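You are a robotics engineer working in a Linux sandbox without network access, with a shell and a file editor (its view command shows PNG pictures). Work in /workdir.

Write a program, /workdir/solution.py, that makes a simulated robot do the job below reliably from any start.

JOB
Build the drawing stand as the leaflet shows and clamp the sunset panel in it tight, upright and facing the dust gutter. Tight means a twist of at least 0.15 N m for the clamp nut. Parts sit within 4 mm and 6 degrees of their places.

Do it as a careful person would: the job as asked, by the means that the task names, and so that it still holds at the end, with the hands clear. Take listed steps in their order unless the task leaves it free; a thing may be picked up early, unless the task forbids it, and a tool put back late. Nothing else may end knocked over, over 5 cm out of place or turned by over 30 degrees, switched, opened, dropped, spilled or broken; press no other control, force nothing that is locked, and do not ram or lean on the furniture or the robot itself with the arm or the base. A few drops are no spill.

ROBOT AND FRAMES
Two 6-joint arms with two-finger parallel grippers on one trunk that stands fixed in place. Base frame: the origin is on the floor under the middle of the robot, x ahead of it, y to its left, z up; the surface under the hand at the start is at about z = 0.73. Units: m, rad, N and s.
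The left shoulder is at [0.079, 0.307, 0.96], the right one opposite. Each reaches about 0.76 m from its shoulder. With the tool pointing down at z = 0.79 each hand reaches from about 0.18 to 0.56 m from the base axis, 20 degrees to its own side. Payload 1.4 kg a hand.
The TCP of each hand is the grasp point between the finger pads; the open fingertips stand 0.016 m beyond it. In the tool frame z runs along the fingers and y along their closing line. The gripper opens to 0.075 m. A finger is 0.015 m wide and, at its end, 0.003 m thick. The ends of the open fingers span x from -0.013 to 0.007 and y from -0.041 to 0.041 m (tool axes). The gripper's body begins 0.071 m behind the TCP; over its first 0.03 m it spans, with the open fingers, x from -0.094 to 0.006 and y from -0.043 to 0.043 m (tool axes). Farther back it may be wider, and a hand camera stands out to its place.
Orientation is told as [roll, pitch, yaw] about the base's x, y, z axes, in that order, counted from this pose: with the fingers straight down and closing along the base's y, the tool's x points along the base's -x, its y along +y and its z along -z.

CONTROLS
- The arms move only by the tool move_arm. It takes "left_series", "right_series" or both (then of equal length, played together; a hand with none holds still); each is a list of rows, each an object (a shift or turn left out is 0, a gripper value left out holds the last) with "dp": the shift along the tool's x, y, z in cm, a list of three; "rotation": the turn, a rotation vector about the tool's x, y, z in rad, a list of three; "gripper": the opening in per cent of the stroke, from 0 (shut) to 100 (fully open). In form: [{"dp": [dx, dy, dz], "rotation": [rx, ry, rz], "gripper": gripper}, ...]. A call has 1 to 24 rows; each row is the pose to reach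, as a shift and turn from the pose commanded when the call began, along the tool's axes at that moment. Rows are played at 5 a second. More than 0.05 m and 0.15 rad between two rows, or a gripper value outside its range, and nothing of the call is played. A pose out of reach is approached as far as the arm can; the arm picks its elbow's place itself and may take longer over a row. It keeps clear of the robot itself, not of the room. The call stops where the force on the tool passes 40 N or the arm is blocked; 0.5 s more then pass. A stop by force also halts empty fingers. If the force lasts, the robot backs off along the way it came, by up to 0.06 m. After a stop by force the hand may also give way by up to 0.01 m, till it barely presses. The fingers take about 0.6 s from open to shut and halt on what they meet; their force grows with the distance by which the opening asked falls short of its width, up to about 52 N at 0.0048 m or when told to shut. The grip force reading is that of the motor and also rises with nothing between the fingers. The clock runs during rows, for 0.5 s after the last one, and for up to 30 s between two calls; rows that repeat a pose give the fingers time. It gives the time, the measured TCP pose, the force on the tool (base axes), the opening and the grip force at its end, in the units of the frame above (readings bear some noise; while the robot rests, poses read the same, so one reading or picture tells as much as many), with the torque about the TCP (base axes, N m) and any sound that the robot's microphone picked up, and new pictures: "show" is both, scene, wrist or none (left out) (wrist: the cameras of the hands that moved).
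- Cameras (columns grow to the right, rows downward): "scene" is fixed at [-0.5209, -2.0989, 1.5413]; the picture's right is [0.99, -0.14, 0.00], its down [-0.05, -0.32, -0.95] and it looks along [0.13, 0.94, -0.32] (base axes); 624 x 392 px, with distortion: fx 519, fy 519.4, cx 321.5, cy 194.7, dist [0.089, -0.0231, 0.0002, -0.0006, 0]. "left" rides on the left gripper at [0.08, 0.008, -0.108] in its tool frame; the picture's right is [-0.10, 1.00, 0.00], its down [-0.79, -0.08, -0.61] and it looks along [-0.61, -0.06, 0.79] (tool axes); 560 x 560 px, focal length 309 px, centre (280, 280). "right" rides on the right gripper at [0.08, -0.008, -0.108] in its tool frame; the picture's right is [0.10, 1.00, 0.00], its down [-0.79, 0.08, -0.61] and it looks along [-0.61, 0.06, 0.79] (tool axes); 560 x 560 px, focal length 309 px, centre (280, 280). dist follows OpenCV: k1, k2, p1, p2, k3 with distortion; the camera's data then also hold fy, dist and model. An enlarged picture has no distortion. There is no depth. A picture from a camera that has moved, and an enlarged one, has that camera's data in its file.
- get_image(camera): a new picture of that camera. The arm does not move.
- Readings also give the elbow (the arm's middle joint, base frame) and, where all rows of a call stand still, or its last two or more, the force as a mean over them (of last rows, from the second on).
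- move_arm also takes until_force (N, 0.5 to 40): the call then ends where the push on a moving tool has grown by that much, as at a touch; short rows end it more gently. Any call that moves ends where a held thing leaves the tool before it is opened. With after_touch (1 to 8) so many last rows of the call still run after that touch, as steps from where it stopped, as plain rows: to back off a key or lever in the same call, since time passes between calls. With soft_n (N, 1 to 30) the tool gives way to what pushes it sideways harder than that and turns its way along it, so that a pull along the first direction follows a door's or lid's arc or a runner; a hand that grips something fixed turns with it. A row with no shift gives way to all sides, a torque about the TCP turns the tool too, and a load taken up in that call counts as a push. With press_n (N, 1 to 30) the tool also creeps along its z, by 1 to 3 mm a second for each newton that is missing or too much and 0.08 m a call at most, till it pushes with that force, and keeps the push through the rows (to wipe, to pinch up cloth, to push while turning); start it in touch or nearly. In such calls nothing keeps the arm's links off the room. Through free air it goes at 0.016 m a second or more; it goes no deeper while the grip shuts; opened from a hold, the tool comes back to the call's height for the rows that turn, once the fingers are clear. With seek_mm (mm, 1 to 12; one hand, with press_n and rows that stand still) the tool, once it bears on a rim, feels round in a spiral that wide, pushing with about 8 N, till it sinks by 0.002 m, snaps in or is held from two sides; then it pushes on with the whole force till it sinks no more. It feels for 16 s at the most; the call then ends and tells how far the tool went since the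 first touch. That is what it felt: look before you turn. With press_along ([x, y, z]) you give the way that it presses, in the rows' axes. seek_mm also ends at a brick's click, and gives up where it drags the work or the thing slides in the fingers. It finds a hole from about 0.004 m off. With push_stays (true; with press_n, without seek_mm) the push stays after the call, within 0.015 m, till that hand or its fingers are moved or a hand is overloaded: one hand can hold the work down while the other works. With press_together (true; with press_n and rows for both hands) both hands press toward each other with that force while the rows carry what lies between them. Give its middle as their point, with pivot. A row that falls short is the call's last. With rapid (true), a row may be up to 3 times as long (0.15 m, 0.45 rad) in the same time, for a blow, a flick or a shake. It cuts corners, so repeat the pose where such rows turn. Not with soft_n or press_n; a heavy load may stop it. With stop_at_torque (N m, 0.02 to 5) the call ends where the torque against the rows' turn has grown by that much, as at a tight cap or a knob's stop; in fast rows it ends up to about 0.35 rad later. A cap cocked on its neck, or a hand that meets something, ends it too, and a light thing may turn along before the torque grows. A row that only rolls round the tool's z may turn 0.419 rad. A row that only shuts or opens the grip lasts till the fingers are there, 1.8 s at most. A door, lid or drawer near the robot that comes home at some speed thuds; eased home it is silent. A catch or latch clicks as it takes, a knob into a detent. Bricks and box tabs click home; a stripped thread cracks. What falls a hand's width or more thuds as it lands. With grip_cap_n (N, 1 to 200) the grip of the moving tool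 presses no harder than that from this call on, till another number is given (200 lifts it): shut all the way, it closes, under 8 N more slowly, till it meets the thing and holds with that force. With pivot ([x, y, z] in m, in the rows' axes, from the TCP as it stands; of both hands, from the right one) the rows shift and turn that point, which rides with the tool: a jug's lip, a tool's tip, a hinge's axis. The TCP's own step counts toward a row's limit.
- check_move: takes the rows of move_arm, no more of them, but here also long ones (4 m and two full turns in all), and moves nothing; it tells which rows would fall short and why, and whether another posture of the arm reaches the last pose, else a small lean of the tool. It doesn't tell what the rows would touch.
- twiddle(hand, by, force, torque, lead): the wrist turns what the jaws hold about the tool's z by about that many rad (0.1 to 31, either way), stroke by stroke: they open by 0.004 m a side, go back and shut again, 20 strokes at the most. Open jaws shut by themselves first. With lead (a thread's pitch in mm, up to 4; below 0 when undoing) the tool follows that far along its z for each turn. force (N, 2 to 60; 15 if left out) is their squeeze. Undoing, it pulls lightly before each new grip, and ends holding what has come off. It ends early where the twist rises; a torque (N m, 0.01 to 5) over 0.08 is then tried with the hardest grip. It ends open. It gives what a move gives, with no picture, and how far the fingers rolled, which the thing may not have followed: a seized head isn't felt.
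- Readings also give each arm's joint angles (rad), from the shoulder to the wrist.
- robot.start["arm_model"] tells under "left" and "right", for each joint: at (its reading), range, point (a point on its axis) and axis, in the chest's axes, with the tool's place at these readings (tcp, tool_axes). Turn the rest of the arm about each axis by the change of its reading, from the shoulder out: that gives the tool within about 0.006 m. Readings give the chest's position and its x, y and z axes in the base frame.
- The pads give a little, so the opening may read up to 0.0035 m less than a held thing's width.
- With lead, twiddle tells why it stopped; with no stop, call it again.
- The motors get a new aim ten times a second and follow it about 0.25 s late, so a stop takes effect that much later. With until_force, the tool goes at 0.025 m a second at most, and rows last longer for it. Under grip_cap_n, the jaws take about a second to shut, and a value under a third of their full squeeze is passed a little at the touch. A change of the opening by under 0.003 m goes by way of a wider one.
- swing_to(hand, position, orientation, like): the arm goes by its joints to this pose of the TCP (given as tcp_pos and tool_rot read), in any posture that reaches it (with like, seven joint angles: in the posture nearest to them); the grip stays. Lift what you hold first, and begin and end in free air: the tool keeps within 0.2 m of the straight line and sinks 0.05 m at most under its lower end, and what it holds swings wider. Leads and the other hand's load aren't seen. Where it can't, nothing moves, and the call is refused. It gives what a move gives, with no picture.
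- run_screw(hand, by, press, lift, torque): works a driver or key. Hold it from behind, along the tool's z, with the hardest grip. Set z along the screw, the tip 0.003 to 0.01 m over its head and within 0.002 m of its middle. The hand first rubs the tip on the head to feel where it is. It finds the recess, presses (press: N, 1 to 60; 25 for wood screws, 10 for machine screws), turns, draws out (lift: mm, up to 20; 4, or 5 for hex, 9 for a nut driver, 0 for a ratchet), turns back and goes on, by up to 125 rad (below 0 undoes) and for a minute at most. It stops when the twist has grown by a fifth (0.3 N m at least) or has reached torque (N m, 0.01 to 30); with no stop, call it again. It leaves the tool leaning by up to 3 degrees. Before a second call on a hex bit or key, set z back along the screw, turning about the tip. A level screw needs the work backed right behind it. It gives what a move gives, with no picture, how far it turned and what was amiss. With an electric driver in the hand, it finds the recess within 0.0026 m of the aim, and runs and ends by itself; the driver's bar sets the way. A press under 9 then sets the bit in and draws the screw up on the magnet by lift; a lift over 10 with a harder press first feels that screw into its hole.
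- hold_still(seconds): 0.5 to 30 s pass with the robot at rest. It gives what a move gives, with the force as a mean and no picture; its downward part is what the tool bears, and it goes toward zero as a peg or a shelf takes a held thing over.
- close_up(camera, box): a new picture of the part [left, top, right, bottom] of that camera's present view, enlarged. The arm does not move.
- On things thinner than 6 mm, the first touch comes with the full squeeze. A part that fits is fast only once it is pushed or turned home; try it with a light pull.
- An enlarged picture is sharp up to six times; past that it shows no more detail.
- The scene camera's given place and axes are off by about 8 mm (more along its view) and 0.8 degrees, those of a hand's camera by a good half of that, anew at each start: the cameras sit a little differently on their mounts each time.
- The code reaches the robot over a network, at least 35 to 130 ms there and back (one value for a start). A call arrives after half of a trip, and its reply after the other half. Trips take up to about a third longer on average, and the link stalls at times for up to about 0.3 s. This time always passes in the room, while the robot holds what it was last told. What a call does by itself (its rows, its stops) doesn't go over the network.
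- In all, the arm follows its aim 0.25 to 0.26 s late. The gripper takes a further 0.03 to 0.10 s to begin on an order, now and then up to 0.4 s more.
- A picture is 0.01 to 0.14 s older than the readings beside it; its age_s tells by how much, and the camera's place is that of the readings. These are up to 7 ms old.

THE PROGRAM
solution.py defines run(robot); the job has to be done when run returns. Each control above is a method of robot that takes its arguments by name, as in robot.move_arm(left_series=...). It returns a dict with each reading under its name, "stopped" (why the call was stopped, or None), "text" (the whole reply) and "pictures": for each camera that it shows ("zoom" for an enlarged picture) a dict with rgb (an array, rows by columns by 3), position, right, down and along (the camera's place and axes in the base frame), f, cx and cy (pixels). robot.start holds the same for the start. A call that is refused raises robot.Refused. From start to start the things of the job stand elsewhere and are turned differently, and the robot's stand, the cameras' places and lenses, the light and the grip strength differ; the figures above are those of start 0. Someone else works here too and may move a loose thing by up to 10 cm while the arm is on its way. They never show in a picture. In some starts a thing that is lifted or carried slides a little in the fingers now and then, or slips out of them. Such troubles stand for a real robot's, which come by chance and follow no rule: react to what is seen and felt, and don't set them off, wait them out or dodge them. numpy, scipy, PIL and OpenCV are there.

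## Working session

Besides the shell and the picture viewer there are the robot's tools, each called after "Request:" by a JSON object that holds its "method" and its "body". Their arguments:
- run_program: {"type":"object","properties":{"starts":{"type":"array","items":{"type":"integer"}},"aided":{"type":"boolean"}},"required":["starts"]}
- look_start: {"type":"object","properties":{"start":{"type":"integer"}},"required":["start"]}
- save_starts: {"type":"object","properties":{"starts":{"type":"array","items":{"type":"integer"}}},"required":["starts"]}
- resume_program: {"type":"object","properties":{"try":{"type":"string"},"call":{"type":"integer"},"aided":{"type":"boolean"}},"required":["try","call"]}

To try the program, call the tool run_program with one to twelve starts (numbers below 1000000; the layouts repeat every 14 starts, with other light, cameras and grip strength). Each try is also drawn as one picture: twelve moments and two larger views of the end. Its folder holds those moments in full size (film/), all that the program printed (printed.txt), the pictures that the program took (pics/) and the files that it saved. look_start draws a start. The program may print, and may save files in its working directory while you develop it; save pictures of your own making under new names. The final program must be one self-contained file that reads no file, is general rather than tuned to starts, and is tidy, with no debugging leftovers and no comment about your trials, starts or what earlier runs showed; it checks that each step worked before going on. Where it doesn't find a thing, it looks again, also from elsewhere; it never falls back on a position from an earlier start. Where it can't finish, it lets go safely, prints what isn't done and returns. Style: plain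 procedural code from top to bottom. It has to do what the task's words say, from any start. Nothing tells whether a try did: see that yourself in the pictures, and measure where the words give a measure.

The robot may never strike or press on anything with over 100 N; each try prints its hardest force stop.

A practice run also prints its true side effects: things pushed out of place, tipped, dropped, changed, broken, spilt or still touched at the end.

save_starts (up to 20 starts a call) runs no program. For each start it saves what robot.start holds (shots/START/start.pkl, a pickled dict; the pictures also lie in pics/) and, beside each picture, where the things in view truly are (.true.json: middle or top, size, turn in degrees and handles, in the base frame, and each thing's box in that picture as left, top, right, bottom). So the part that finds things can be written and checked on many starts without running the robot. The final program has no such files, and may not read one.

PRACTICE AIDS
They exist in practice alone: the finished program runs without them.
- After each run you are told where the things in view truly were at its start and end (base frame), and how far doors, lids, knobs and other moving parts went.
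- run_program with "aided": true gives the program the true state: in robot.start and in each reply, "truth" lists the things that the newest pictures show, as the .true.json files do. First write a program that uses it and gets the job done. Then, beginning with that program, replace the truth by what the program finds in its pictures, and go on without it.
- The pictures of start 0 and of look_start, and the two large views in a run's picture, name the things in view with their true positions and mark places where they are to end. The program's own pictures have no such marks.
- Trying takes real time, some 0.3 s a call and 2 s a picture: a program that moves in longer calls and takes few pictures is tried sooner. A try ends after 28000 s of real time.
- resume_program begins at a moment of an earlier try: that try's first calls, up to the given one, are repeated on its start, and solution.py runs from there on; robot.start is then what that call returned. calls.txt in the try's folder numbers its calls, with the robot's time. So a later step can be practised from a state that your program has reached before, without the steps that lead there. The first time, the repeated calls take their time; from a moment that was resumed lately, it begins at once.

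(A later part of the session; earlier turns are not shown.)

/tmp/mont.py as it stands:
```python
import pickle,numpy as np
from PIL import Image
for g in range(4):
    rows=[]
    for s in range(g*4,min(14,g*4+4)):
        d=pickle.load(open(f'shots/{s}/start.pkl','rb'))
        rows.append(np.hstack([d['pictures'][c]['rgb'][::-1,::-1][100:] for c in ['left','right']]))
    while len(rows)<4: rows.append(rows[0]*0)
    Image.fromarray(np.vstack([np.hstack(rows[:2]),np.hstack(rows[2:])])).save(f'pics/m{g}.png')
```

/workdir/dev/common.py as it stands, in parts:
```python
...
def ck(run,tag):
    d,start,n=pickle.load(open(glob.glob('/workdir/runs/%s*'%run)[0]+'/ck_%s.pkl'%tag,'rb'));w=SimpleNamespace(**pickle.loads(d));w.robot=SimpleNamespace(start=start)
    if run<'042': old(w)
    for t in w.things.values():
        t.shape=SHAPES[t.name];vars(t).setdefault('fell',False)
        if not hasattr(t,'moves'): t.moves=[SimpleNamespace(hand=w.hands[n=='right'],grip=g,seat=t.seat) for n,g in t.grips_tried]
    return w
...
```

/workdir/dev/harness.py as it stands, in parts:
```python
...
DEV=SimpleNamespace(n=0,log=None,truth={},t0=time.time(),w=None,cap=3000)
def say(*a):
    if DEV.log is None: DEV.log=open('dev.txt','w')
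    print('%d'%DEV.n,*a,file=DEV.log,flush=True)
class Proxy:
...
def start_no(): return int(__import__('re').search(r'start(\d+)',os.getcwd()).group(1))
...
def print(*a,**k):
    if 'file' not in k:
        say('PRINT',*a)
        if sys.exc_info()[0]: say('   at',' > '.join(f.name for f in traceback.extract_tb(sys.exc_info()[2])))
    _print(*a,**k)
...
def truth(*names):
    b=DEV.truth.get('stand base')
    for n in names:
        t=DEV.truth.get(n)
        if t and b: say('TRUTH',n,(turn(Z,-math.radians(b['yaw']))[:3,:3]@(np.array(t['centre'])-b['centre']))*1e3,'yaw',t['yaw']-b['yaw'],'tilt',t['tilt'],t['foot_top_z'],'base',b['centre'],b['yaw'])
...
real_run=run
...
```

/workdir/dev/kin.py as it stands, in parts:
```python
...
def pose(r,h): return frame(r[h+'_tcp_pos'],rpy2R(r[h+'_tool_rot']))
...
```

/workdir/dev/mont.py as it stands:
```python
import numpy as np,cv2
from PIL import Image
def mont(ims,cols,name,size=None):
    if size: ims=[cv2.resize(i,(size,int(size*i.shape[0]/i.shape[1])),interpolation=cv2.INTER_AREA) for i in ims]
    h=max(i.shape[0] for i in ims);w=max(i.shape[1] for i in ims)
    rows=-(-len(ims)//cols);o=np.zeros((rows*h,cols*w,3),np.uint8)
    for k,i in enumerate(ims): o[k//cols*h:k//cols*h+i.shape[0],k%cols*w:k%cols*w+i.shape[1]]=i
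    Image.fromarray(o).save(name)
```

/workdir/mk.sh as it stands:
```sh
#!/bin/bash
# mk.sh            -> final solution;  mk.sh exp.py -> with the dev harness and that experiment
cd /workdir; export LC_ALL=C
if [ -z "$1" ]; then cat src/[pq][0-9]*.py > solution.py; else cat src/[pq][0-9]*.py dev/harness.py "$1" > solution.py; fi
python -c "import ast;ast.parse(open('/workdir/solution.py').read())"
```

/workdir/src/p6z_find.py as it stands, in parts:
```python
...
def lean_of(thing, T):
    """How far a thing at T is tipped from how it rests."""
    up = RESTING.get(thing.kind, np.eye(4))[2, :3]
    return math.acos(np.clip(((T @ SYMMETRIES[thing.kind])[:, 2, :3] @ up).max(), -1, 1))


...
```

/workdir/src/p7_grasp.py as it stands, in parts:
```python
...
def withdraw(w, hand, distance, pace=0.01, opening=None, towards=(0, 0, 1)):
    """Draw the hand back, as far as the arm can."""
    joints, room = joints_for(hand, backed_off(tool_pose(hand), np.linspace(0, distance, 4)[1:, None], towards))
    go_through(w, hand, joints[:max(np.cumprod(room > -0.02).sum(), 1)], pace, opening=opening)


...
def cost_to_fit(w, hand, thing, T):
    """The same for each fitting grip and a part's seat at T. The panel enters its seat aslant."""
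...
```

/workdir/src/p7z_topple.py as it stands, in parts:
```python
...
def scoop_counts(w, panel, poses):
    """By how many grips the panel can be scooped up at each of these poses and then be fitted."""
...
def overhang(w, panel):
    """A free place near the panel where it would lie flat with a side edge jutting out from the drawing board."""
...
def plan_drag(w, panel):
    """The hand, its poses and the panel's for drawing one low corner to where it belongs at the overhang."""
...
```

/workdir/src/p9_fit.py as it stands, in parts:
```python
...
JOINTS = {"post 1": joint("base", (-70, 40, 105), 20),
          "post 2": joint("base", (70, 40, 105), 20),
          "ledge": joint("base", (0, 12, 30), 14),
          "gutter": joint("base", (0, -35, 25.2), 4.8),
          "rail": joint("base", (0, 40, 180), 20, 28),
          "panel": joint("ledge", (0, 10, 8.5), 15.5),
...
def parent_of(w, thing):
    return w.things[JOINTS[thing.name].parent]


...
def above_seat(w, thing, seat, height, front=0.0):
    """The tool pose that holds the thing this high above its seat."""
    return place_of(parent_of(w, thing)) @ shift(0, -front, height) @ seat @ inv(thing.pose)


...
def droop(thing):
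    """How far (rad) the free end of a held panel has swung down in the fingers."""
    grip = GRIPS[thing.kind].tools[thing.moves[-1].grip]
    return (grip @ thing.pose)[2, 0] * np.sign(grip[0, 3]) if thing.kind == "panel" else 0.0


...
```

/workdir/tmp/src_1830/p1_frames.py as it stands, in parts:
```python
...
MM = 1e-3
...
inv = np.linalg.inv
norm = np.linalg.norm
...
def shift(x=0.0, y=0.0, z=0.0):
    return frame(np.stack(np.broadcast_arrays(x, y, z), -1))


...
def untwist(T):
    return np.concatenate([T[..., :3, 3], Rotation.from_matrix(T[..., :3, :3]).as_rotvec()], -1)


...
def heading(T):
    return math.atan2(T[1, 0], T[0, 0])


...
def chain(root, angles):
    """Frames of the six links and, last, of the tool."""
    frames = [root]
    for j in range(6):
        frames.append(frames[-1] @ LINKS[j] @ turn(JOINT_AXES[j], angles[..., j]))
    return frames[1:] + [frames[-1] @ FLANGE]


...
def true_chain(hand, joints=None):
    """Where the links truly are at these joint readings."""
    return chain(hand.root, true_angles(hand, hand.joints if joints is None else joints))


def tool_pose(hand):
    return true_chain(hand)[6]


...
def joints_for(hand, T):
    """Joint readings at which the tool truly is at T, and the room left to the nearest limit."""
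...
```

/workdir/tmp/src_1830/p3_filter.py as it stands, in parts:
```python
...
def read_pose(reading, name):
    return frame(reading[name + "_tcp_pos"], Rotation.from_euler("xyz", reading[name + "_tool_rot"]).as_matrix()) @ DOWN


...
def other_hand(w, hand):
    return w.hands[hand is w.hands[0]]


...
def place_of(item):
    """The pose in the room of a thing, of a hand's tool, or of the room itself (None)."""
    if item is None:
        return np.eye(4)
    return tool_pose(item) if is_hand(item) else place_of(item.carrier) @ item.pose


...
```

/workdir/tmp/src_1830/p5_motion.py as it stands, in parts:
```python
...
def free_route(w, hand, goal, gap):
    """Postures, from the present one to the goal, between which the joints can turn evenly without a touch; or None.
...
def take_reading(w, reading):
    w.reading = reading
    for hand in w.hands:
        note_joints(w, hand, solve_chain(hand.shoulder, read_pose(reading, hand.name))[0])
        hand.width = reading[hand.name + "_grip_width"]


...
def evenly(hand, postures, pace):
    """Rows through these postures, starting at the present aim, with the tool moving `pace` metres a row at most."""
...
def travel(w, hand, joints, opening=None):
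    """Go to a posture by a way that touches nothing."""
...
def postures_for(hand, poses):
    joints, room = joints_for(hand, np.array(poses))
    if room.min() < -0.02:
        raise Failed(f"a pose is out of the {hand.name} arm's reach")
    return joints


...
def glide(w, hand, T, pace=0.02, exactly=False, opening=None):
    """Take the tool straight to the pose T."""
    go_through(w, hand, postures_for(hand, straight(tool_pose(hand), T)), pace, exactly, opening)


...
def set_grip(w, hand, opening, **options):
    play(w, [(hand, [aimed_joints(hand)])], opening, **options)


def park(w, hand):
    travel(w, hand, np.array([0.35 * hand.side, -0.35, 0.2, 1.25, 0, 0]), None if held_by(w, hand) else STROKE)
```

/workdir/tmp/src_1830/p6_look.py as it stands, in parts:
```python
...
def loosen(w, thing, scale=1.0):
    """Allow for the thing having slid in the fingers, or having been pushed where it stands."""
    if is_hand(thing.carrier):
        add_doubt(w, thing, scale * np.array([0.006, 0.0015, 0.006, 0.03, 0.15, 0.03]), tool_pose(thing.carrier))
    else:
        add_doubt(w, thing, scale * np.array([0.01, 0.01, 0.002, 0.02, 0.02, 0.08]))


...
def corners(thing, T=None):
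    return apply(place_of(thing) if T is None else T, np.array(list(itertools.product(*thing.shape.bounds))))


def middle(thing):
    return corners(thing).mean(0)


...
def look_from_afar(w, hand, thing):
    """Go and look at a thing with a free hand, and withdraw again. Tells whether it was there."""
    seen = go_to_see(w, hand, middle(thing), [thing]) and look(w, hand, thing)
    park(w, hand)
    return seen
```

```bash
cd /workdir; cat > dev/e8.py <<'E'
DROPS={0:[130,90],10:[150,60],11:[110,170],13:[100,140]}
def show(w,t):
    tt=DEV.truth.get('sunset panel');b=DEV.truth.get('slotted block');say('EST',middle(t)*1e3,'lean %.2f'%lean_of(t,place_of(t)),'x',place_of(t)[:3,0],'z',place_of(t)[:3,2],'trust %.1f'%t.trust,'TRUE',tt and {k:tt[k] for k in('centre','yaw','tilt','foot_top_z')},'block',b and (b['centre'],b['yaw']))
def experiment(robot):
    global bring_over_seat,add_part,drag_panel,plan_base_move,tow_base,hangs_badly
    DEV.cap=1500
    for n in('gutter','post 1','post 2','rail'): del JOINTS[n]
    drops=DROPS[start_no()];S=SimpleNamespace(poses=None,tow=start_no() in(0,13),droop=start_no() in(10,11));_b,_a,_d,_p,_t,_h=bring_over_seat,add_part,drag_panel,plan_base_move,tow_base,hangs_badly
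    def plan_base_move(w):
        if S.tow: S.tow=False;return SimpleNamespace(cost=np.inf)
        return _p(w)
    def tow_base(w):
        B=w.things['base'];say('TOW',B.pose[:3,3]*1e3,math.degrees(heading(B.pose)));_t(w);say('TOWED',B.pose[:3,3]*1e3,math.degrees(heading(B.pose)),DEV.truth.get('stand base'))
    def hangs_badly(w,t,seat):
        r=_h(w,t,seat)
        if t.kind=='panel': say('DROOP %.3f'%droop(t),r)
        return r
    def bring_over_seat(w,t,seat):
        h=t.carrier
        if t.kind=='panel':
            show(w,t)
            if S.poses is None:
                for gap in(.015,.01,.005,.003):
                    r=free_route(w,h,postures_for(h,above_seat(w,t,seat,JOINTS['panel'].hover,.04)),gap)
                    if r is not None: break
                S.poses=true_chain(h,np.array([h.joints]+evenly(h,r[1:],.01)))[6]@t.pose
            if S.droop:
                S.droop=False;_b(w,t,seat)
                # push the gripped corner's side down on the ledge so that the free end droops
                glide(w,h,shift(z=.03)@tool_pose(h));glide(w,h,above_seat(w,t,seat,JOINTS['panel'].entry+.035,.01))
                take_reading(w,w.robot.move_arm(**{h.name+'_series':[{'gripper':0}]*3},grip_cap_n=5))
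                take_reading(w,w.robot.move_arm(**{h.name+'_series':[{'gripper':0}]*3},grip_cap_n=200))
                glide(w,h,shift(z=.02)@tool_pose(h));loosen(w,t);look_from_afar(w,other_hand(w,h),t);show(w,t)
                _b(w,t,seat);show(w,t)
        if t.kind=='panel' and drops:
            park(w,other_hand(w,h))
            d=drops.pop(0)*MM;P=shift(z=.05)@S.poses;q,room=joints_for(h,P@inv(t.pose));ok=room>0
            k=np.flatnonzero(ok&(norm((P-P[0])[:,:2,3],axis=1)>=d))[0];first=np.flatnonzero(ok&(np.arange(len(q))>=k-6))[0]
            travel(w,h,q[first]);rows=list(q[first:k+1][::-3][::-1]);aims=chain(h.shoulder,np.array(rows+[rows[-1]]*2))[6]
            say('DROP',d,P[k][:3,3]*1e3)
            take_reading(w,w.robot.move_arm(**{h.name+'_series':[{'dp':(100*x[:3]).tolist(),'rotation':x[3:].tolist(),'gripper':0 if i<len(rows)-1 else 30} for i,x in enumerate(untwist(inv(h.aim)@aims))]}))
            h.aim=read_pose(w.reading,h.name);withdraw(w,h,.05);set_grip(w,h,0)
        _b(w,t,seat)
        if t.kind=='panel': show(w,t);raise KeyError('done')
    def add_part(w,t):
        if t.kind=='panel': show(w,t)
        return _a(w,t)
    def drag_panel(w,t):
        say('DRAG');_d(w,t);say('PREDICTED');show(w,t)
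    real_run(Proxy(robot))
E
./mk.sh dev/e8.py
```

```text
(no output)
```

Request:
{"method": "run_program", "body": {"starts": [0,10,11,13], "aided": true}}

```text
start 0: the program ran to its end; ended at 955 s after 525 calls; force stops 0; side effects: none; picture: runs/059_start0/film.png
truly, at the start (base frame, m): stand base middle [0.411, 0.019, 0.759], turned -160.0 degrees; stand post middle [0.467, -0.275, 0.748], turned -180.0 degrees; stand post middle [0.523, -0.275, 0.748], turned -180.0 degrees; head rail middle [0.579, -0.275, 0.762], turned -90.0 degrees; grooved ledge middle [0.409, 0.205, 0.749], turned -175.0 degrees; dust gutter middle [0.545, 0.235, 0.749], turned -90.0 degrees; sunset panel middle [0.659, -0.225, 0.829], turned -90.0 degrees; panel clamp middle [0.672, 0.112, 0.75], turned 14.0 degrees; clamp nut middle [0.592, -0.465, 0.737], turned 171.0 degrees; press nut middle [0.485, 0.4, 0.737], turned -90.0 degrees; press nut middle [0.485, 0.47, 0.737], turned -90.0 degrees; rammer middle [0.552, 0.435, 0.756], turned -90.0 degrees; rammer middle [0.552, 0.383, 0.756], turned -90.0 degrees; rammer middle [0.552, 0.487, 0.756], turned -90.0 degrees; rammer holder middle [0.575, 0.435, 0.74], turned -90.0 degrees; rammer middle [0.598, 0.409, 0.756], turned -90.0 degrees
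truly, at the end (base frame, m): stand base middle [0.326, -0.1, 0.752], turned -90.0 degrees; stand post middle [0.467, -0.275, 0.748], turned -180.0 degrees; stand post middle [0.523, -0.275, 0.748], turned -180.0 degrees; head rail middle [0.559, -0.27, 0.762], turned -93.0 degrees; grooved ledge middle [0.338, -0.1, 0.772], turned -90.0 degrees; dust gutter middle [0.545, 0.235, 0.749], turned -90.0 degrees; sunset panel middle [0.46, 0.034, 0.754], turned 179.0 degrees; panel clamp middle [0.672, 0.112, 0.75], turned 14.0 degrees; clamp nut middle [0.592, -0.465, 0.737], turned 171.0 degrees; press nut middle [0.485, 0.4, 0.737], turned -90.0 degrees; press nut middle [0.485, 0.47, 0.737], turned -90.0 degrees; rammer middle [0.552, 0.383, 0.756], turned -90.0 degrees; rammer middle [0.552, 0.435, 0.756], turned -90.0 degrees; rammer middle [0.552, 0.487, 0.756], turned -90.0 degrees
Trouble: the panel slipped out of the fingers
Trouble: no finger can get under the panel
Trouble: no finger can get under the panel
Trouble: no finger can get under the panel
Trouble: no finger can get under the panel
Trouble: no finger can get under the panel
Trouble: no finger can get under the panel
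Trouble: no finger can get under the panel
Trouble: no finger can get under the panel
Trouble: no finger can get under the panel
Trouble: no finger can get under the panel
Trouble: no finger can get under the panel
Trouble: no finger can get under the panel
Trouble: no finger can get under the panel
Trouble: no finger can get under the panel
Trouble: no finger can get under the panel
Not done: the panel is not in its place; the clamp is not in its place; the nut is not in its place; the nut is not tight.

start 10: the program ran to its end; ended at 553 s after 268 calls; force stops 0; side effects: te panel is still touched; picture: runs/059_start10/film.png
truly, at the start (base frame, m): stand base middle [0.432, 0.056, 0.761], turned 174.0 degrees; stand post middle [0.467, -0.175, 0.748], turned -180.0 degrees; stand post middle [0.523, -0.175, 0.748], turned -180.0 degrees; head rail middle [0.652, -0.335, 0.759], turned -46.0 degrees; grooved ledge middle [0.426, 0.393, 0.75], turned -130.0 degrees; dust gutter middle [0.545, 0.335, 0.749], turned -90.0 degrees; sunset panel middle [0.659, -0.125, 0.829], turned -90.0 degrees; panel clamp middle [0.672, 0.154, 0.75], turned 159.0 degrees; clamp nut middle [0.387, -0.079, 0.737], turned -166.0 degrees; drawing board middle [0.682, 0.075, 0.734], turned -90.0 degrees
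truly, at the end (base frame, m): stand base middle [0.331, -0.101, 0.752], turned -90.0 degrees; stand post middle [0.467, -0.175, 0.748], turned 180.0 degrees; stand post middle [0.536, -0.176, 0.748], turned 171.0 degrees; head rail middle [0.652, -0.335, 0.759], turned -46.0 degrees; grooved ledge middle [0.343, -0.101, 0.772], turned -90.0 degrees; dust gutter middle [0.545, 0.335, 0.749], turned -90.0 degrees; sunset panel middle [0.355, -0.099, 0.88], turned -90.0 degrees; panel clamp middle [0.672, 0.154, 0.75], turned 159.0 degrees; clamp nut middle [0.393, -0.27, 0.737], turned -67.0 degrees; slotted block middle [0.648, -0.124, 0.753], turned -83.0 degrees; drawing board middle [0.682, 0.075, 0.734], turned -90.0 degrees
Trouble: the panel slipped out of the fingers
Trouble: the panel slipped out of the fingers
                ~~~~~^^^
  File "solution.py", line 2510, in next_move
    add_part(w, loose[0])
    ~~~~~~~~^^^^^^^^^^^^^
  File "solution.py", line 2697, in add_part
    return _a(w,t)
  File "solution.py", line 2417, in add_part
    fit_part(w, thing, move.seat)
    ~~~~~~~~^^^^^^^^^^^^^^^^^^^^^
  File "solution.py", line 2365, in fit_part
    bring_over_seat(w, thing, seat)
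    ~~~~~~~~~~~~~~~^^^^^^^^^^^^^^^^
  File "solution.py", line 2694, in bring_over_seat
    if t.kind=='panel': show(w,t);raise KeyError('done')
                                  ^^^^^^^^^^^^^^^^^^^^^^
KeyError: 'done'

start 11: the program ran to its end; ended at 984 s after 533 calls; force stops 0; side effects: none; picture: runs/059_start11/film.png
truly, at the start (base frame, m): stand base middle [0.433, 0.035, 0.761], turned 179.0 degrees; stand post middle [0.417, -0.275, 0.748], turned -180.0 degrees; stand post middle [0.473, -0.275, 0.748], turned -180.0 degrees; head rail middle [0.529, -0.275, 0.762], turned -90.0 degrees; grooved ledge middle [0.34, 0.257, 0.748], turned 0.0 degrees; dust gutter middle [0.559, 0.247, 0.749], turned 105.0 degrees; sunset panel middle [0.609, -0.225, 0.829], turned -90.0 degrees; panel clamp middle [0.328, 0.158, 0.741], turned 40.0 degrees; clamp nut middle [0.512, -0.494, 0.737], turned 98.0 degrees; slotted block middle [0.607, -0.225, 0.753], turned -90.0 degrees
truly, at the end (base frame, m): stand base middle [0.31, -0.092, 0.752], turned -94.0 degrees; stand post middle [0.419, -0.275, 0.748], turned 178.0 degrees; stand post middle [0.476, -0.276, 0.748], turned -178.0 degrees; head rail middle [0.529, -0.275, 0.762], turned -90.0 degrees; grooved ledge middle [0.321, -0.093, 0.772], turned -94.0 degrees; dust gutter middle [0.559, 0.247, 0.749], turned 105.0 degrees; sunset panel middle [0.46, -0.134, 0.756], turned -94.0 degrees; panel clamp middle [0.328, 0.158, 0.741], turned 40.0 degrees; clamp nut middle [0.512, -0.494, 0.737], turned 98.0 degrees; press nut middle [0.435, 0.4, 0.737], turned -90.0 degrees; press nut middle [0.435, 0.47, 0.737], turned -90.0 degrees; rammer middle [0.502, 0.383, 0.756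], turned -90.0 degrees; rammer middle [0.502, 0.435, 0.756], turned -90.0 degrees; rammer middle [0.502, 0.487, 0.756], turned -90.0 degrees; rammer middle [0.548, 0.409, 0.756], turned -90.0 degrees; rammer holder middle [0.525, 0.435, 0.74], turned -90.0 degrees
Trouble: the panel slipped out of the fingers
Trouble: the panel slipped out of the fingers
Trouble: no finger can get under the panel
Trouble: no finger can get under the panel
Trouble: no finger can get under the panel
Trouble: no finger can get under the panel
Trouble: no finger can get under the panel
Trouble: no finger can get under the panel
Trouble: no finger can get under the panel
Trouble: no finger can get under the panel
Trouble: no finger can get under the panel
Trouble: no finger can get under the panel
Trouble: no finger can get under the panel
Trouble: no finger can get under the panel
tempt
    step(w, *arguments)
    ~~~~^^^^^^^^^^^^^^^
  File "solution.py", line 1456, in survey
    views = list(look_around(w, spread))
  File "solution.py", line 1440, in look_around
    view = take_view(w, hand)
  File "solution.py", line 1031, in take_view
    picture = picture or w.robot.get_image(camera=hand.name)["pictures"][hand.name]
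                         ~~~~~~~~~~~~~~~~~^^^^^^^^^^^^^^^^^^
  File "solution.py", line 2565, in call
    if time.time()-DEV.t0>DEV.cap: raise TimeoutError('dev cap')
                                   ^^^^^^^^^^^^^^^^^^^^^^^^^^^^^
TimeoutError: dev cap

start 13: the program ran to its end; ended at 668 s after 337 calls; force stops 0; side effects: te panel is still touched; picture: runs/059_start13/film.png
truly, at the start (base frame, m): stand base middle [0.525, 0.053, 0.761], turned 3.0 degrees; stand post middle [0.483, -0.192, 0.748], turned -179.0 degrees; stand post middle [0.539, -0.191, 0.748], turned -179.0 degrees; head rail middle [0.604, -0.332, 0.761], turned -81.0 degrees; grooved ledge middle [0.346, 0.259, 0.742], turned -126.0 degrees; dust gutter middle [0.484, 0.337, 0.749], turned 105.0 degrees; sunset panel middle [0.674, -0.138, 0.829], turned -89.0 degrees; panel clamp middle [0.673, 0.201, 0.75], turned 101.0 degrees; clamp nut middle [0.334, -0.026, 0.737], turned -49.0 degrees; slotted block middle [0.672, -0.138, 0.753], turned -89.0 degrees
truly, at the end (base frame, m): stand base middle [0.327, -0.103, 0.752], turned -89.0 degrees; stand post middle [0.482, -0.193, 0.748], turned -179.0 degrees; stand post middle [0.539, -0.191, 0.748], turned -179.0 degrees; head rail middle [0.602, -0.334, 0.761], turned -78.0 degrees; grooved ledge middle [0.339, -0.103, 0.772], turned -89.0 degrees; dust gutter middle [0.484, 0.337, 0.749], turned 105.0 degrees; sunset panel middle [0.352, -0.104, 0.874], turned -89.0 degrees; panel clamp middle [0.674, 0.201, 0.75], turned 101.0 degrees; clamp nut middle [0.323, 0.088, 0.737], turned -24.0 degrees; slotted block middle [0.658, -0.137, 0.753], turned -80.0 degrees; drawing board middle [0.693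, 0.062, 0.734], turned -89.0 degrees
Trouble: the hands lost their hold on the base
Trouble: the panel slipped out of the fingers
Trouble: the panel slipped out of the fingers
                ~~~~~^^^
  File "solution.py", line 2510, in next_move
    add_part(w, loose[0])
    ~~~~~~~~^^^^^^^^^^^^^
  File "solution.py", line 2697, in add_part
    return _a(w,t)
  File "solution.py", line 2417, in add_part
    fit_part(w, thing, move.seat)
    ~~~~~~~~^^^^^^^^^^^^^^^^^^^^^
  File "solution.py", line 2365, in fit_part
    bring_over_seat(w, thing, seat)
    ~~~~~~~~~~~~~~~^^^^^^^^^^^^^^^^
  File "solution.py", line 2694, in bring_over_seat
    if t.kind=='panel': show(w,t);raise KeyError('done')
                                  ^^^^^^^^^^^^^^^^^^^^^^
KeyError: 'done'
```

```bash
cd /workdir; for s in 0 10 11 13; do echo "== $s"; grep "PRINT\|TAKE panel\|EST\|DROP\|DROOP\|TOW\|DRAG\|PREDICTED\|CARRY\|carried" runs/059_start$s/dev.txt | awk '!(/no finger/ && c++>0)' | cut -c1-250 | head -26; done
```

```text
== 0
26 TOW [411.3  19.4 738.7] -160.10944565555783
40 TOWED [362.5 -27.2 738. ] -158.00885302574312 {'name': 'stand base', 'centre': [0.363, -0.028, 0.758], 'size': [0.24, 0.13, 0.044], 'yaw': -158.0, 'tilt': 3, 'foot_top_z': [0.73, 0.786]}
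40 CARRY [362.5 -27.2 738. ] [ 325. -100.  730.] cost 2.0
57 carried [ 0.  -0.2  0.   0.   0.  -4.4]
90 EST [ 656.6 -225.1  830.6] lean 0.04 x [ 0. -1. -0.] z [ 0. -0.  1.] trust 0.5 TRUE {'centre': [0.66, -0.225, 0.829], 'yaw': -90.0, 'tilt': 2, 'foot_top_z': [0.747, 0.91]} block ([0.657, -0.225, 0.753], -90.0)
90 TAKE panel right [  87.3   -0.    58.4 1688.    -0.  2649.6] skew 0.50 cost 2.2 True
101 EST [ 630.1 -223.4  855.9] lean 0.04 x [-0.3 -0.9  0. ] z [0. 0. 1.] trust 0.5 TRUE {'centre': [0.631, -0.222, 0.856], 'yaw': -109.0, 'tilt': 2, 'foot_top_z': [0.772, 0.939]} block ([0.63, -0.22, 0.753], -109.0)
103 DROP 0.13 [ 512.  -149.1  865.3]
106 PRINT Trouble: the panel slipped out of the fingers
134 EST [458.7  33.9 754.6] lean 1.57 x [-1.   0.   0.1] z [ 0.  1. -0.] trust 0.5 TRUE {'centre': [0.46, 0.034, 0.754], 'yaw': 179.0, 'tilt': 90, 'foot_top_z': [0.739, 0.769]} block ([0.63, -0.22, 0.753], -109.0)
134 DRAG
134 PRINT Trouble: no finger can get under the panel
160 EST [458.6  34.  754.7] lean 1.57 x [-1.   0.   0.1] z [ 0.  1. -0.] trust 0.5 TRUE {'centre': [0.46, 0.034, 0.754], 'yaw': 179.0, 'tilt': 90, 'foot_top_z': [0.739, 0.769]} block ([0.63, -0.22, 0.753], -109.0)
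160 DRAG
186 EST [458.3  34.  754.7] lean 1.57 x [-1.   0.   0.1] z [ 0.  1. -0.] trust 0.5 TRUE {'centre': [0.46, 0.034, 0.754], 'yaw': 179.0, 'tilt': 90, 'foot_top_z': [0.739, 0.769]} block ([0.63, -0.22, 0.753], -109.0)
186 DRAG
212 EST [458.2  34.1 754.7] lean 1.57 x [-1.   0.   0.1] z [ 0.  1. -0.] trust 0.5 TRUE {'centre': [0.46, 0.034, 0.754], 'yaw': 179.0, 'tilt': 90, 'foot_top_z': [0.739, 0.769]} block ([0.63, -0.22, 0.753], -109.0)
212 DRAG
238 EST [458.   34.  754.8] lean 1.57 x [-1.   0.   0.1] z [ 0.  1. -0.] trust 0.5 TRUE {'centre': [0.46, 0.034, 0.754], 'yaw': 179.0, 'tilt': 90, 'foot_top_z': [0.739, 0.769]} block ([0.63, -0.22, 0.753], -109.0)
238 DRAG
264 EST [457.9  34.  754.8] lean 1.57 x [-1.   0.   0.1] z [ 0.  1. -0.] trust 0.5 TRUE {'centre': [0.46, 0.034, 0.754], 'yaw': 179.0, 'tilt': 90, 'foot_top_z': [0.739, 0.769]} block ([0.63, -0.22, 0.753], -109.0)
264 DRAG
290 EST [457.8  34.1 754.8] lean 1.57 x [-1.   0.   0.1] z [ 0.  1. -0.] trust 0.5 TRUE {'centre': [0.46, 0.034, 0.754], 'yaw': 179.0, 'tilt': 90, 'foot_top_z': [0.739, 0.769]} block ([0.63, -0.22, 0.753], -109.0)
290 DRAG
316 EST [457.6  34.  754.9] lean 1.57 x [-1.   0.   0.1] z [ 0.  1. -0.] trust 0.5 TRUE {'centre': [0.46, 0.034, 0.754], 'yaw': 179.0, 'tilt': 90, 'foot_top_z': [0.739, 0.769]} block ([0.63, -0.22, 0.753], -109.0)
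316 DRAG
== 10
40 CARRY [431.9  55.9 740.4] [320.1 -80.  734.8] cost 2.8
58 carried [ 3.7 -2.1  1.9 -2.1 -5.9 57.9]
58 CARRY [316.  -81.1 736.6] [ 325. -100.  730.] cost 0.4
78 carried [ 0.7  3.5  0.   0.   0.  -6.3]
126 EST [ 655.3 -122.9  829.7] lean 0.04 x [ 0. -1. -0.] z [ 0. -0.  1.] trust 0.5 TRUE {'centre': [0.659, -0.125, 0.829], 'yaw': -90.0, 'tilt': 2, 'foot_top_z': [0.747, 0.91]} block ([0.657, -0.125, 0.753], -90.0)
126 TAKE panel left [  -87.9     0.    101.4     0.  -1396.3     0. ] skew 0.25 cost 1.0 True
137 EST [ 649.1 -125.1  854.1] lean 0.06 x [ 0.1 -1.  -0. ] z [ 0.1 -0.   1. ] trust 0.5 TRUE {'centre': [0.65, -0.122, 0.851], 'yaw': -83.0, 'tilt': 3, 'foot_top_z': [0.768, 0.935]} block ([0.648, -0.124, 0.753], -83.0)
137 DROOP 0.012 False
142 DROOP 0.009 False
154 EST [339.2 -90.1 903.2] lean 0.22 x [-0.  -1.  -0.2] z [-0.  -0.2  1. ] trust 0.5 TRUE {'centre': [0.343, -0.091, 0.901], 'yaw': -90.0, 'tilt': 13, 'foot_top_z': [0.801, 1.001]} block ([0.648, -0.124, 0.753], -83.0)
154 DROOP 0.220 True
165 DROOP -0.034 False
169 EST [ 353.  -101.3  876.3] lean 0.02 x [ 0. -1. -0.] z [ 0. -0.  1.] trust 0.5 TRUE {'centre': [0.355, -0.101, 0.876], 'yaw': -89.0, 'tilt': 1, 'foot_top_z': [0.793, 0.958]} block ([0.648, -0.124, 0.753], -83.0)
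171 DROP 0.15 [496.2 -92.8 874.9]
174 PRINT Trouble: the panel slipped out of the fingers
202 EST [438.3 -67.8 769.9] lean 1.34 x [ 0. -1. -0.] z [-1.  -0.   0.2] trust 0.5 TRUE {'centre': [0.441, -0.068, 0.769], 'yaw': -88.0, 'tilt': 77, 'foot_top_z': [0.747, 0.79]} block ([0.648, -0.124, 0.753], -83.0)
202 TAKE panel left [  -87.5     0.     57.7     0.  -1221.7     0. ] skew 0.25 cost 0.3 True
214 EST [441.6 -71.5 820.8] lean 1.32 x [-0.  -1.  -0.3] z [-1.  -0.   0.2] trust 0.5 TRUE {'centre': [0.445, -0.073, 0.819], 'yaw': -91.0, 'tilt': 76, 'foot_top_z': [0.774, 0.864]} block ([0.648, -0.124, 0.753], -83.0)
216 DROP 0.06 [ 579.1 -117.   854.5]
219 PRINT Trouble: the panel slipped out of the fingers
247 EST [ 513.2 -109.5  760.5] lean 1.56 x [ 0.2 -1.   0. ] z [-1.  -0.2  0. ] trust 0.5 TRUE {'centre': [0.516, -0.109, 0.76], 'yaw': -79.0, 'tilt': 90, 'foot_top_z': [0.757, 0.763]} block ([0.648, -0.124, 0.753], -83.0)
247 TAKE panel left [  -87.7     0.     57.1     0.  -1309.      0. ] skew 0.38 cost 1.4 True
259 EST [ 510.8 -117.8  820.7] lean 1.55 x [ 0.2 -0.9 -0.4] z [-1.  -0.2  0. ] trust 0.5 TRUE {'centre': [0.517, -0.126, 0.816], 'yaw': -81.0, 'tilt': 89, 'foot_top_z': [0.777, 0.855]} block ([0.648, -0.124, 0.753], -83.0)
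259 DROOP -0.018 False
264 DROOP -0.021 False
268 EST [353.4 -99.1 882.3] lean 0.01 x [-0. -1.  0.] z [-0.  0.  1.] trust 0.5 TRUE {'centre': [0.355, -0.099, 0.88], 'yaw': -90.0, 'tilt': 1, 'foot_top_z': [0.797, 0.962]} block ([0.648, -0.124, 0.753], -83.0)
== 11
26 CARRY [431.3  34.6 739.8] [ 313.7 -100.   730. ] cost 2.6
44 carried [ -6.2  -5.3   0.    0.    0.  -71.2]
75 EST [ 609.8 -224.9  829.2] lean 0.03 x [ 0. -1. -0.] z [0. 0. 1.] trust 0.5 TRUE {'centre': [0.609, -0.225, 0.829], 'yaw': -90.0, 'tilt': 2, 'foot_top_z': [0.747, 0.91]} block ([0.607, -0.225, 0.753], -90.0)
75 TAKE panel left [  -87.9     0.     86.4     0.  -1396.3     0. ] skew 0.20 cost 0.9 True
86 EST [ 599.7 -223.3  852. ] lean 0.06 x [ 0.1 -1.  -0. ] z [ 0.1 -0.   1. ] trust 0.5 TRUE {'centre': [0.6, -0.223, 0.852], 'yaw': -84.0, 'tilt': 3, 'foot_top_z': [0.768, 0.935]} block ([0.596, -0.224, 0.753], -84.0)
86 DROOP 0.019 False
91 DROOP 0.002 False
103 EST [320.3 -88.7 903.6] lean 0.21 x [-0.1 -1.  -0.2] z [-0.  -0.2  1. ] trust 0.5 TRUE {'centre': [0.32, -0.088, 0.902], 'yaw': -93.0, 'tilt': 12, 'foot_top_z': [0.803, 1.001]} block ([0.596, -0.224, 0.753], -84.0)
103 DROOP 0.216 True
114 DROOP -0.008 False
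118 EST [332.2 -94.4 881. ] lean 0.01 x [-0.1 -1.  -0. ] z [-0. -0.  1.] trust 0.5 TRUE {'centre': [0.335, -0.095, 0.878], 'yaw': -93.0, 'tilt': 1, 'foot_top_z': [0.796, 0.961]} block ([0.596, -0.224, 0.753], -84.0)
120 DROP 0.11 [ 482.5 -192.1  874.5]
123 PRINT Trouble: the panel slipped out of the fingers
177 EST [ 414.5 -221.4  762.7] lean 1.54 x [-0.1 -1.   0. ] z [-1.   0.1  0. ] trust 0.5 TRUE {'centre': [0.415, -0.22, 0.762], 'yaw': -98.0, 'tilt': 89, 'foot_top_z': [0.757, 0.767]} block ([0.596, -0.224, 0.753], -84.0)
177 TAKE panel right [  87.3    0.   103.4    0.  1134.5    0. ] skew 0.25 cost 0.3 True
189 EST [ 416.5 -220.5  814.2] lean 1.55 x [-0.1 -1.   0.3] z [-1.   0.1  0. ] trust 0.5 TRUE {'centre': [0.419, -0.216, 0.813], 'yaw': -97.0, 'tilt': 89, 'foot_top_z': [0.784, 0.841]} block ([0.596, -0.224, 0.753], -84.0)
191 DROP 0.17 [ 359.2 -134.   882.1]
194 PRINT Trouble: the panel slipped out of the fingers
222 EST [ 461.1 -134.9  751.7] lean 1.52 x [-0.1 -1.   0.1] z [ 1.  -0.1  0.1] trust 0.5 TRUE {'centre': [0.46, -0.134, 0.756], 'yaw': -94.0, 'tilt': 86, 'foot_top_z': [0.739, 0.773]} block ([0.596, -0.224, 0.753], -84.0)
222 DRAG
222 PRINT Trouble: no finger can get under the panel
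248 EST [ 458.5 -135.2  755.7] lean 1.52 x [-0.1 -1.   0.1] z [ 1.  -0.1  0.1] trust 0.5 TRUE {'centre': [0.46, -0.134, 0.756], 'yaw': -94.0, 'tilt': 86, 'foot_top_z': [0.739, 0.773]} block ([0.596, -0.224, 0.753], -84.0)
248 DRAG
274 EST [ 458.3 -135.2  755.9] lean 1.52 x [-0.1 -1.   0.1] z [ 1.  -0.1  0.1] trust 0.5 TRUE {'centre': [0.46, -0.134, 0.756], 'yaw': -94.0, 'tilt': 86, 'foot_top_z': [0.739, 0.773]} block ([0.596, -0.224, 0.753], -84.0)
274 DRAG
300 EST [ 458.2 -135.2  756. ] lean 1.52 x [-0.1 -1.   0.1] z [ 1.  -0.1  0.1] trust 0.5 TRUE {'centre': [0.46, -0.134, 0.756], 'yaw': -94.0, 'tilt': 86, 'foot_top_z': [0.739, 0.773]} block ([0.596, -0.224, 0.753], -84.0)
== 13
41 TOW [523.3  54.5 739.1] 3.246725767710854
54 TOWED [475.4  33.3 740.7] 9.102695248422114 {'name': 'stand base', 'centre': [0.478, 0.033, 0.761], 'size': [0.24, 0.13, 0.044], 'yaw': 9.0, 'tilt': 0, 'foot_top_z': [0.739, 0.783]}
54 CARRY [475.4  33.3 740.7] [320.1 -80.  734.6] cost 4.2
70 carried [  -8.3   -3.7   -1.9  -20.4   33.2 -116.4]
70 CARRY [311.1 -79.  732.4] [ 325. -100.  730.] cost 0.8
88 PRINT Trouble: the hands lost their hold on the base
116 CARRY [309.1 -71.9 731.6] [ 325. -100.  730.] cost 0.8
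134 carried [ 1.7  0.9  0.   0.   0.  -3.5]
175 EST [ 673.6 -136.5  828.6] lean 0.03 x [ 0. -1.  0.] z [0. 0. 1.] trust 0.5 TRUE {'centre': [0.674, -0.138, 0.829], 'yaw': -89.0, 'tilt': 2, 'foot_top_z': [0.747, 0.91]} block ([0.672, -0.138, 0.753], -89.0)
175 TAKE panel left [  -87.9     0.     86.4     0.  -1396.3     0. ] skew 0.35 cost 1.6 True
186 EST [ 661.3 -133.9  851.9] lean 0.07 x [ 0.2 -1.  -0. ] z [ 0.1 -0.   1. ] trust 0.5 TRUE {'centre': [0.661, -0.136, 0.853], 'yaw': -80.0, 'tilt': 3, 'foot_top_z': [0.77, 0.936]} block ([0.657, -0.137, 0.753], -80.0)
188 DROP 0.1 [ 567.2 -182.5  836.1]
191 PRINT Trouble: the panel slipped out of the fingers
245 EST [ 528.4 -165.8  762.2] lean 1.56 x [ 0.3 -0.9  0. ] z [-0.9 -0.3  0. ] trust 0.5 TRUE {'centre': [0.529, -0.167, 0.762], 'yaw': -72.0, 'tilt': 89, 'foot_top_z': [0.755, 0.768]} block ([0.657, -0.137, 0.753], -80.0)
245 TAKE panel left [  -87.7     0.     57.1     0.  -1309.      0. ] skew 0.38 cost 1.7 True
257 EST [ 525.1 -169.8  819. ] lean 1.55 x [ 0.3 -0.9 -0.4] z [-1.  -0.3  0. ] trust 0.5 TRUE {'centre': [0.532, -0.175, 0.818], 'yaw': -73.0, 'tilt': 88, 'foot_top_z': [0.781, 0.855]} block ([0.658, -0.137, 0.753], -80.0)
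259 DROP 0.14 [ 523.1 -193.9  844.7]
262 PRINT Trouble: the panel slipped out of the fingers
316 EST [ 469.3 -210.5  762.6] lean 1.54 x [ 0.3 -1.  -0. ] z [-1.  -0.3  0. ] trust 0.5 TRUE {'centre': [0.47, -0.212, 0.762], 'yaw': -74.0, 'tilt': 89, 'foot_top_z': [0.757, 0.766]} block ([0.658, -0.137, 0.753], -80.0)
316 TAKE panel right [ 85.7   0.   60.7   0.  785.4   0. ] skew 0.25 cost 0.3 True
328 EST [ 469.7 -207.4  812.3] lean 1.55 x [ 0.3 -0.9  0.3] z [-1.  -0.3  0. ] trust 0.5 TRUE {'centre': [0.47, -0.207, 0.811], 'yaw': -74.0, 'tilt': 89, 'foot_top_z': [0.783, 0.839]} block ([0.658, -0.137, 0.753], -80.0)
328 DROOP -0.000 False
333 DROOP -0.006 False
337 EST [ 350.8 -103.3  875.7] lean 0.00 x [ 0. -1.  0.] z [0. 0. 1.] trust 0.5 TRUE {'centre': [0.352, -0.104, 0.874], 'yaw': -89.0, 'tilt': 0, 'foot_top_z': [0.792, 0.957]} block ([0.658, -0.137, 0.753], -80.0)
```

View /workdir/runs/059_start0/film.png

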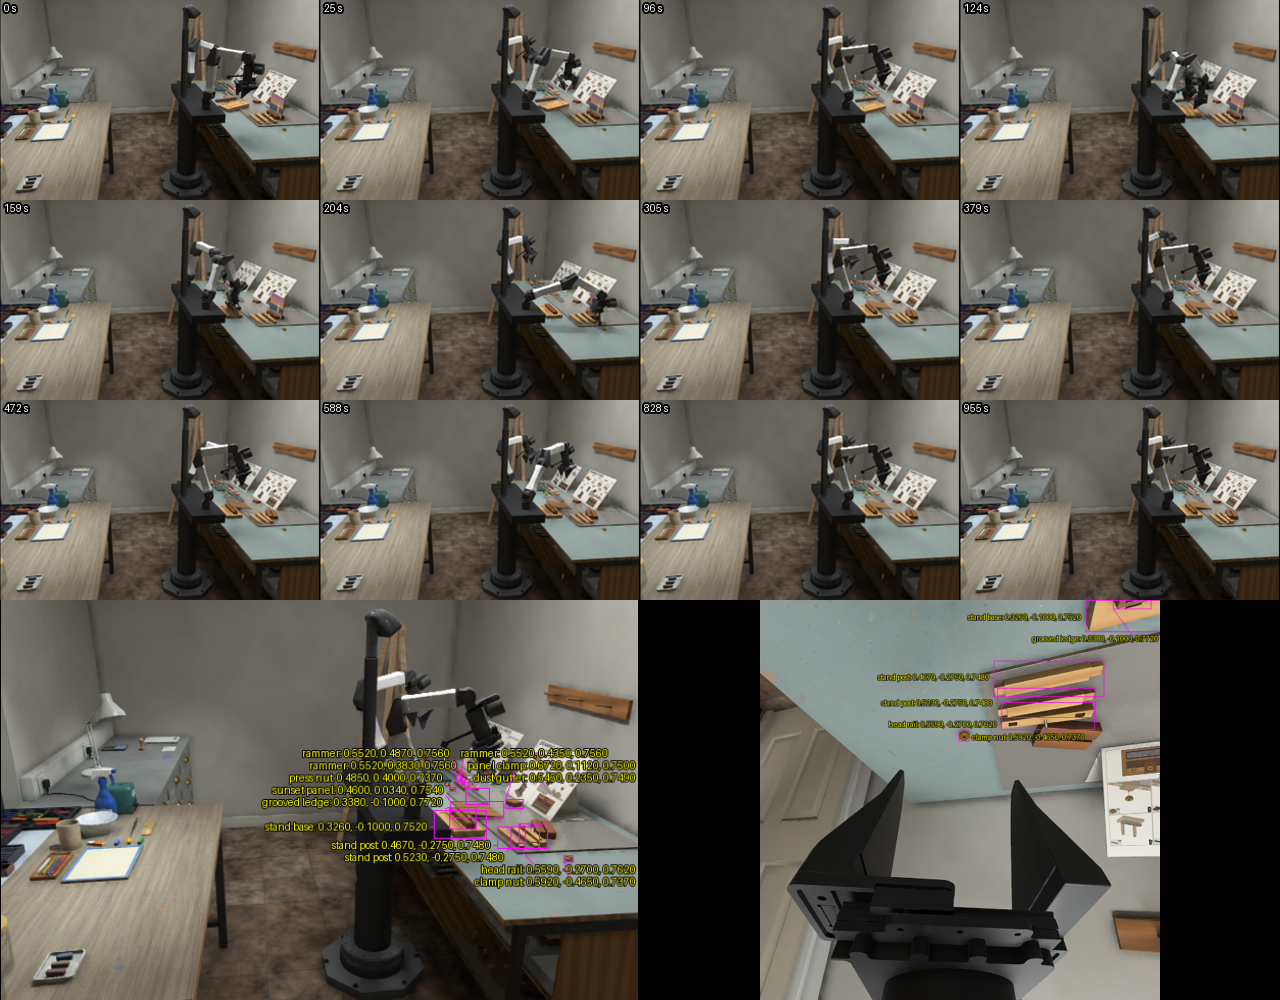

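```bash
cd /workdir; awk '$1>=76 && $1<=88' runs/059_start13/dev.txt | cut -c1-260; cd dev; cat > t_dr3.py <<'E'
from common import *
for run,tag in(('059_start0','134'),('059_start11','248')):
  for b in(0,1):
    w=ck(run,tag);P=w.things['panel']
    if b:
        for n in('post 1','post 2','gutter','rail'): t=w.things[n];t.carrier=w.things['base'];t.pose=JOINTS[n].seat
    print(run,b,'fit',[(cost_to_fit(w,h,P,place_of(parent_of(w,P))@JOINTS['panel'].seat)<4).sum() for h in w.hands],'scoop',scoop_counts(w,P,[P.pose]))
    t0=time.time()
    try:
        G=overhang(w,P);print(' overhang',corners(P,G).mean(0),G[:3,0]);d=plan_drag(w,P);print(' drag',d.hand.name,d.cost,corners(P,d.poses[-1]).mean(0),d.poses[-1][:3,0],time.time()-t0)
    except Failed as e: print(e)
E
OMP_NUM_THREADS=1 python t_dr3.py
```

```text
76  mv l1 p[243.  -37.8 812.5] F[-1.2  1.2  0.1] M[0.01, -0.02, 0.03] w30.2 g0   
77  mv r11 p[ 377.  -116.9  810. ] F[-3.2 -1.   0.2] M[-0.03, 0.01, -0.02] w74.9 g0   
78  mv r1 p[ 377.2 -116.5  809.6] F[-0.1  0.4  0.1] M[-0.02, -0.01, -0.01] w30.0 g0   
79 LOOK l f309 base 89,89/0/240 post2 86,64/1/76 board 93,86/1/30 post1 96,66/1/32
80 LOOK r f309 base 92,91/1/157 board 98,92/5/92 post2 92,61/1/70 post1 93,62/1/61 panel 80,66/0/25 gutter 59,42/2/27 rail 90,90/0/42
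81  mv l6 p[244.7 -42.2 785.5] F[-0.1  0.5  1.1] M[0.05, 0.01, 0.02] w30.2 g0 r6 p[ 379.9 -115.4  779.6] F[-0.5  0.   0.9] M[0.02, 0.02, 0.0] w30.0 g0   
82  mv l1 p[244.2 -42.3 785.5] F[0.3 0.2 2.2] M[-0.08, 0.09, 0.08] w5.5 g50 r1 p[ 379.7 -115.4  779.7] F[1.3 1.2 2.3] M[-0.1, 0.08, 0.0] w5.5 g50   
83  mv l4 p[242.7 -40.6 804. ] F[ 1.2 -1.  -9.7] M[-0.24, 0.08, 0.06] w5.5 g50 r4 p[ 378.2 -115.   800.9] F[ 0.5  0.9 -1.2] M[0.04, -0.01, -0.01] w6.5 g0   
84  mv l15 p[245.7 -37.7 803. ] F[ 1.4  0.4 -7.5] M[-0.04, 0.24, 0.05] w5.3 g50 r15 p[ 374.9 -121.6  803. ] F[-2.1 -1.9  0.1] M[-0.01, -0.04, -0.03] w0.0 g38  stopped in row 3 (right hand): the held thing left the tool; the commanded pose is now the measured o
85  mv l7 p[244.2 -35.3 788.4] F[ 0.3  0.4 -5.5] M[-0.17, -0.05, 0.09] w5.5 g49 r7 p[ 374.3 -122.   785.6] F[0.4 0.2 1.9] M[0.02, 0.02, -0.01] w0.0 g37   
86  mv l1 p[245.  -34.5 787.9] F[ 1.3 -2.1 -6.5] M[-0.07, -0.03, 0.05] w5.3 g50 r1 p[ 374.2 -122.   786. ] F[1.1 0.2 0.7] M[0.05, -0.02, 0.0] w0.0 g37   
87  mv l1 p[245.4 -34.7 788.8] F[ 0.1 -2.2 -2.8] M[-0.06, 0.04, -0.02] w30.2 g0 r1 p[ 376.7 -130.1  786.3] F[ 1.7 -2.7  1.5] M[-0.01, 0.02, 0.0] w29.8 g0   
88  mv l3 p[246.7 -37.  829. ] F[ 0.3 -0.4 -1.5] M[-0.04, 0.04, 0.0] w30.2 g0 r3 p[ 375.3 -124.2  821.5] F[ 0.1 -1.2 -0.4] M[-0.03, -0.04, 0.01] w30.0 g0   
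88 PRINT Trouble: the hands lost their hold on the base
88    at attempt > next_move > next_move > place_base > carry_base > carry_base
059_start0 0 fit [np.int64(217), np.int64(476)] scoop [0.]
no finger can get under the panel
059_start0 1 fit [np.int64(8), np.int64(55)] scoop [0.]
 overhang [0.48 0.23 0.74] [-0.64 -0.77  0.  ]
 drag left 2.6103005392036214 [0.46 0.24 0.75] [-0.77 -0.63  0.13] 9.747597455978394
059_start11 0 fit [np.int64(231), np.int64(467)] scoop [0.]
no finger can get under the panel
059_start11 1 fit [np.int64(7), np.int64(60)] scoop [1.]
 overhang [ 0.43 -0.32  0.74] [-0.64 -0.77  0.  ]
 drag right 4.438337381745114 [ 0.43 -0.29  0.76] [-0.85 -0.52  0.1 ] 8.19147253036499
```

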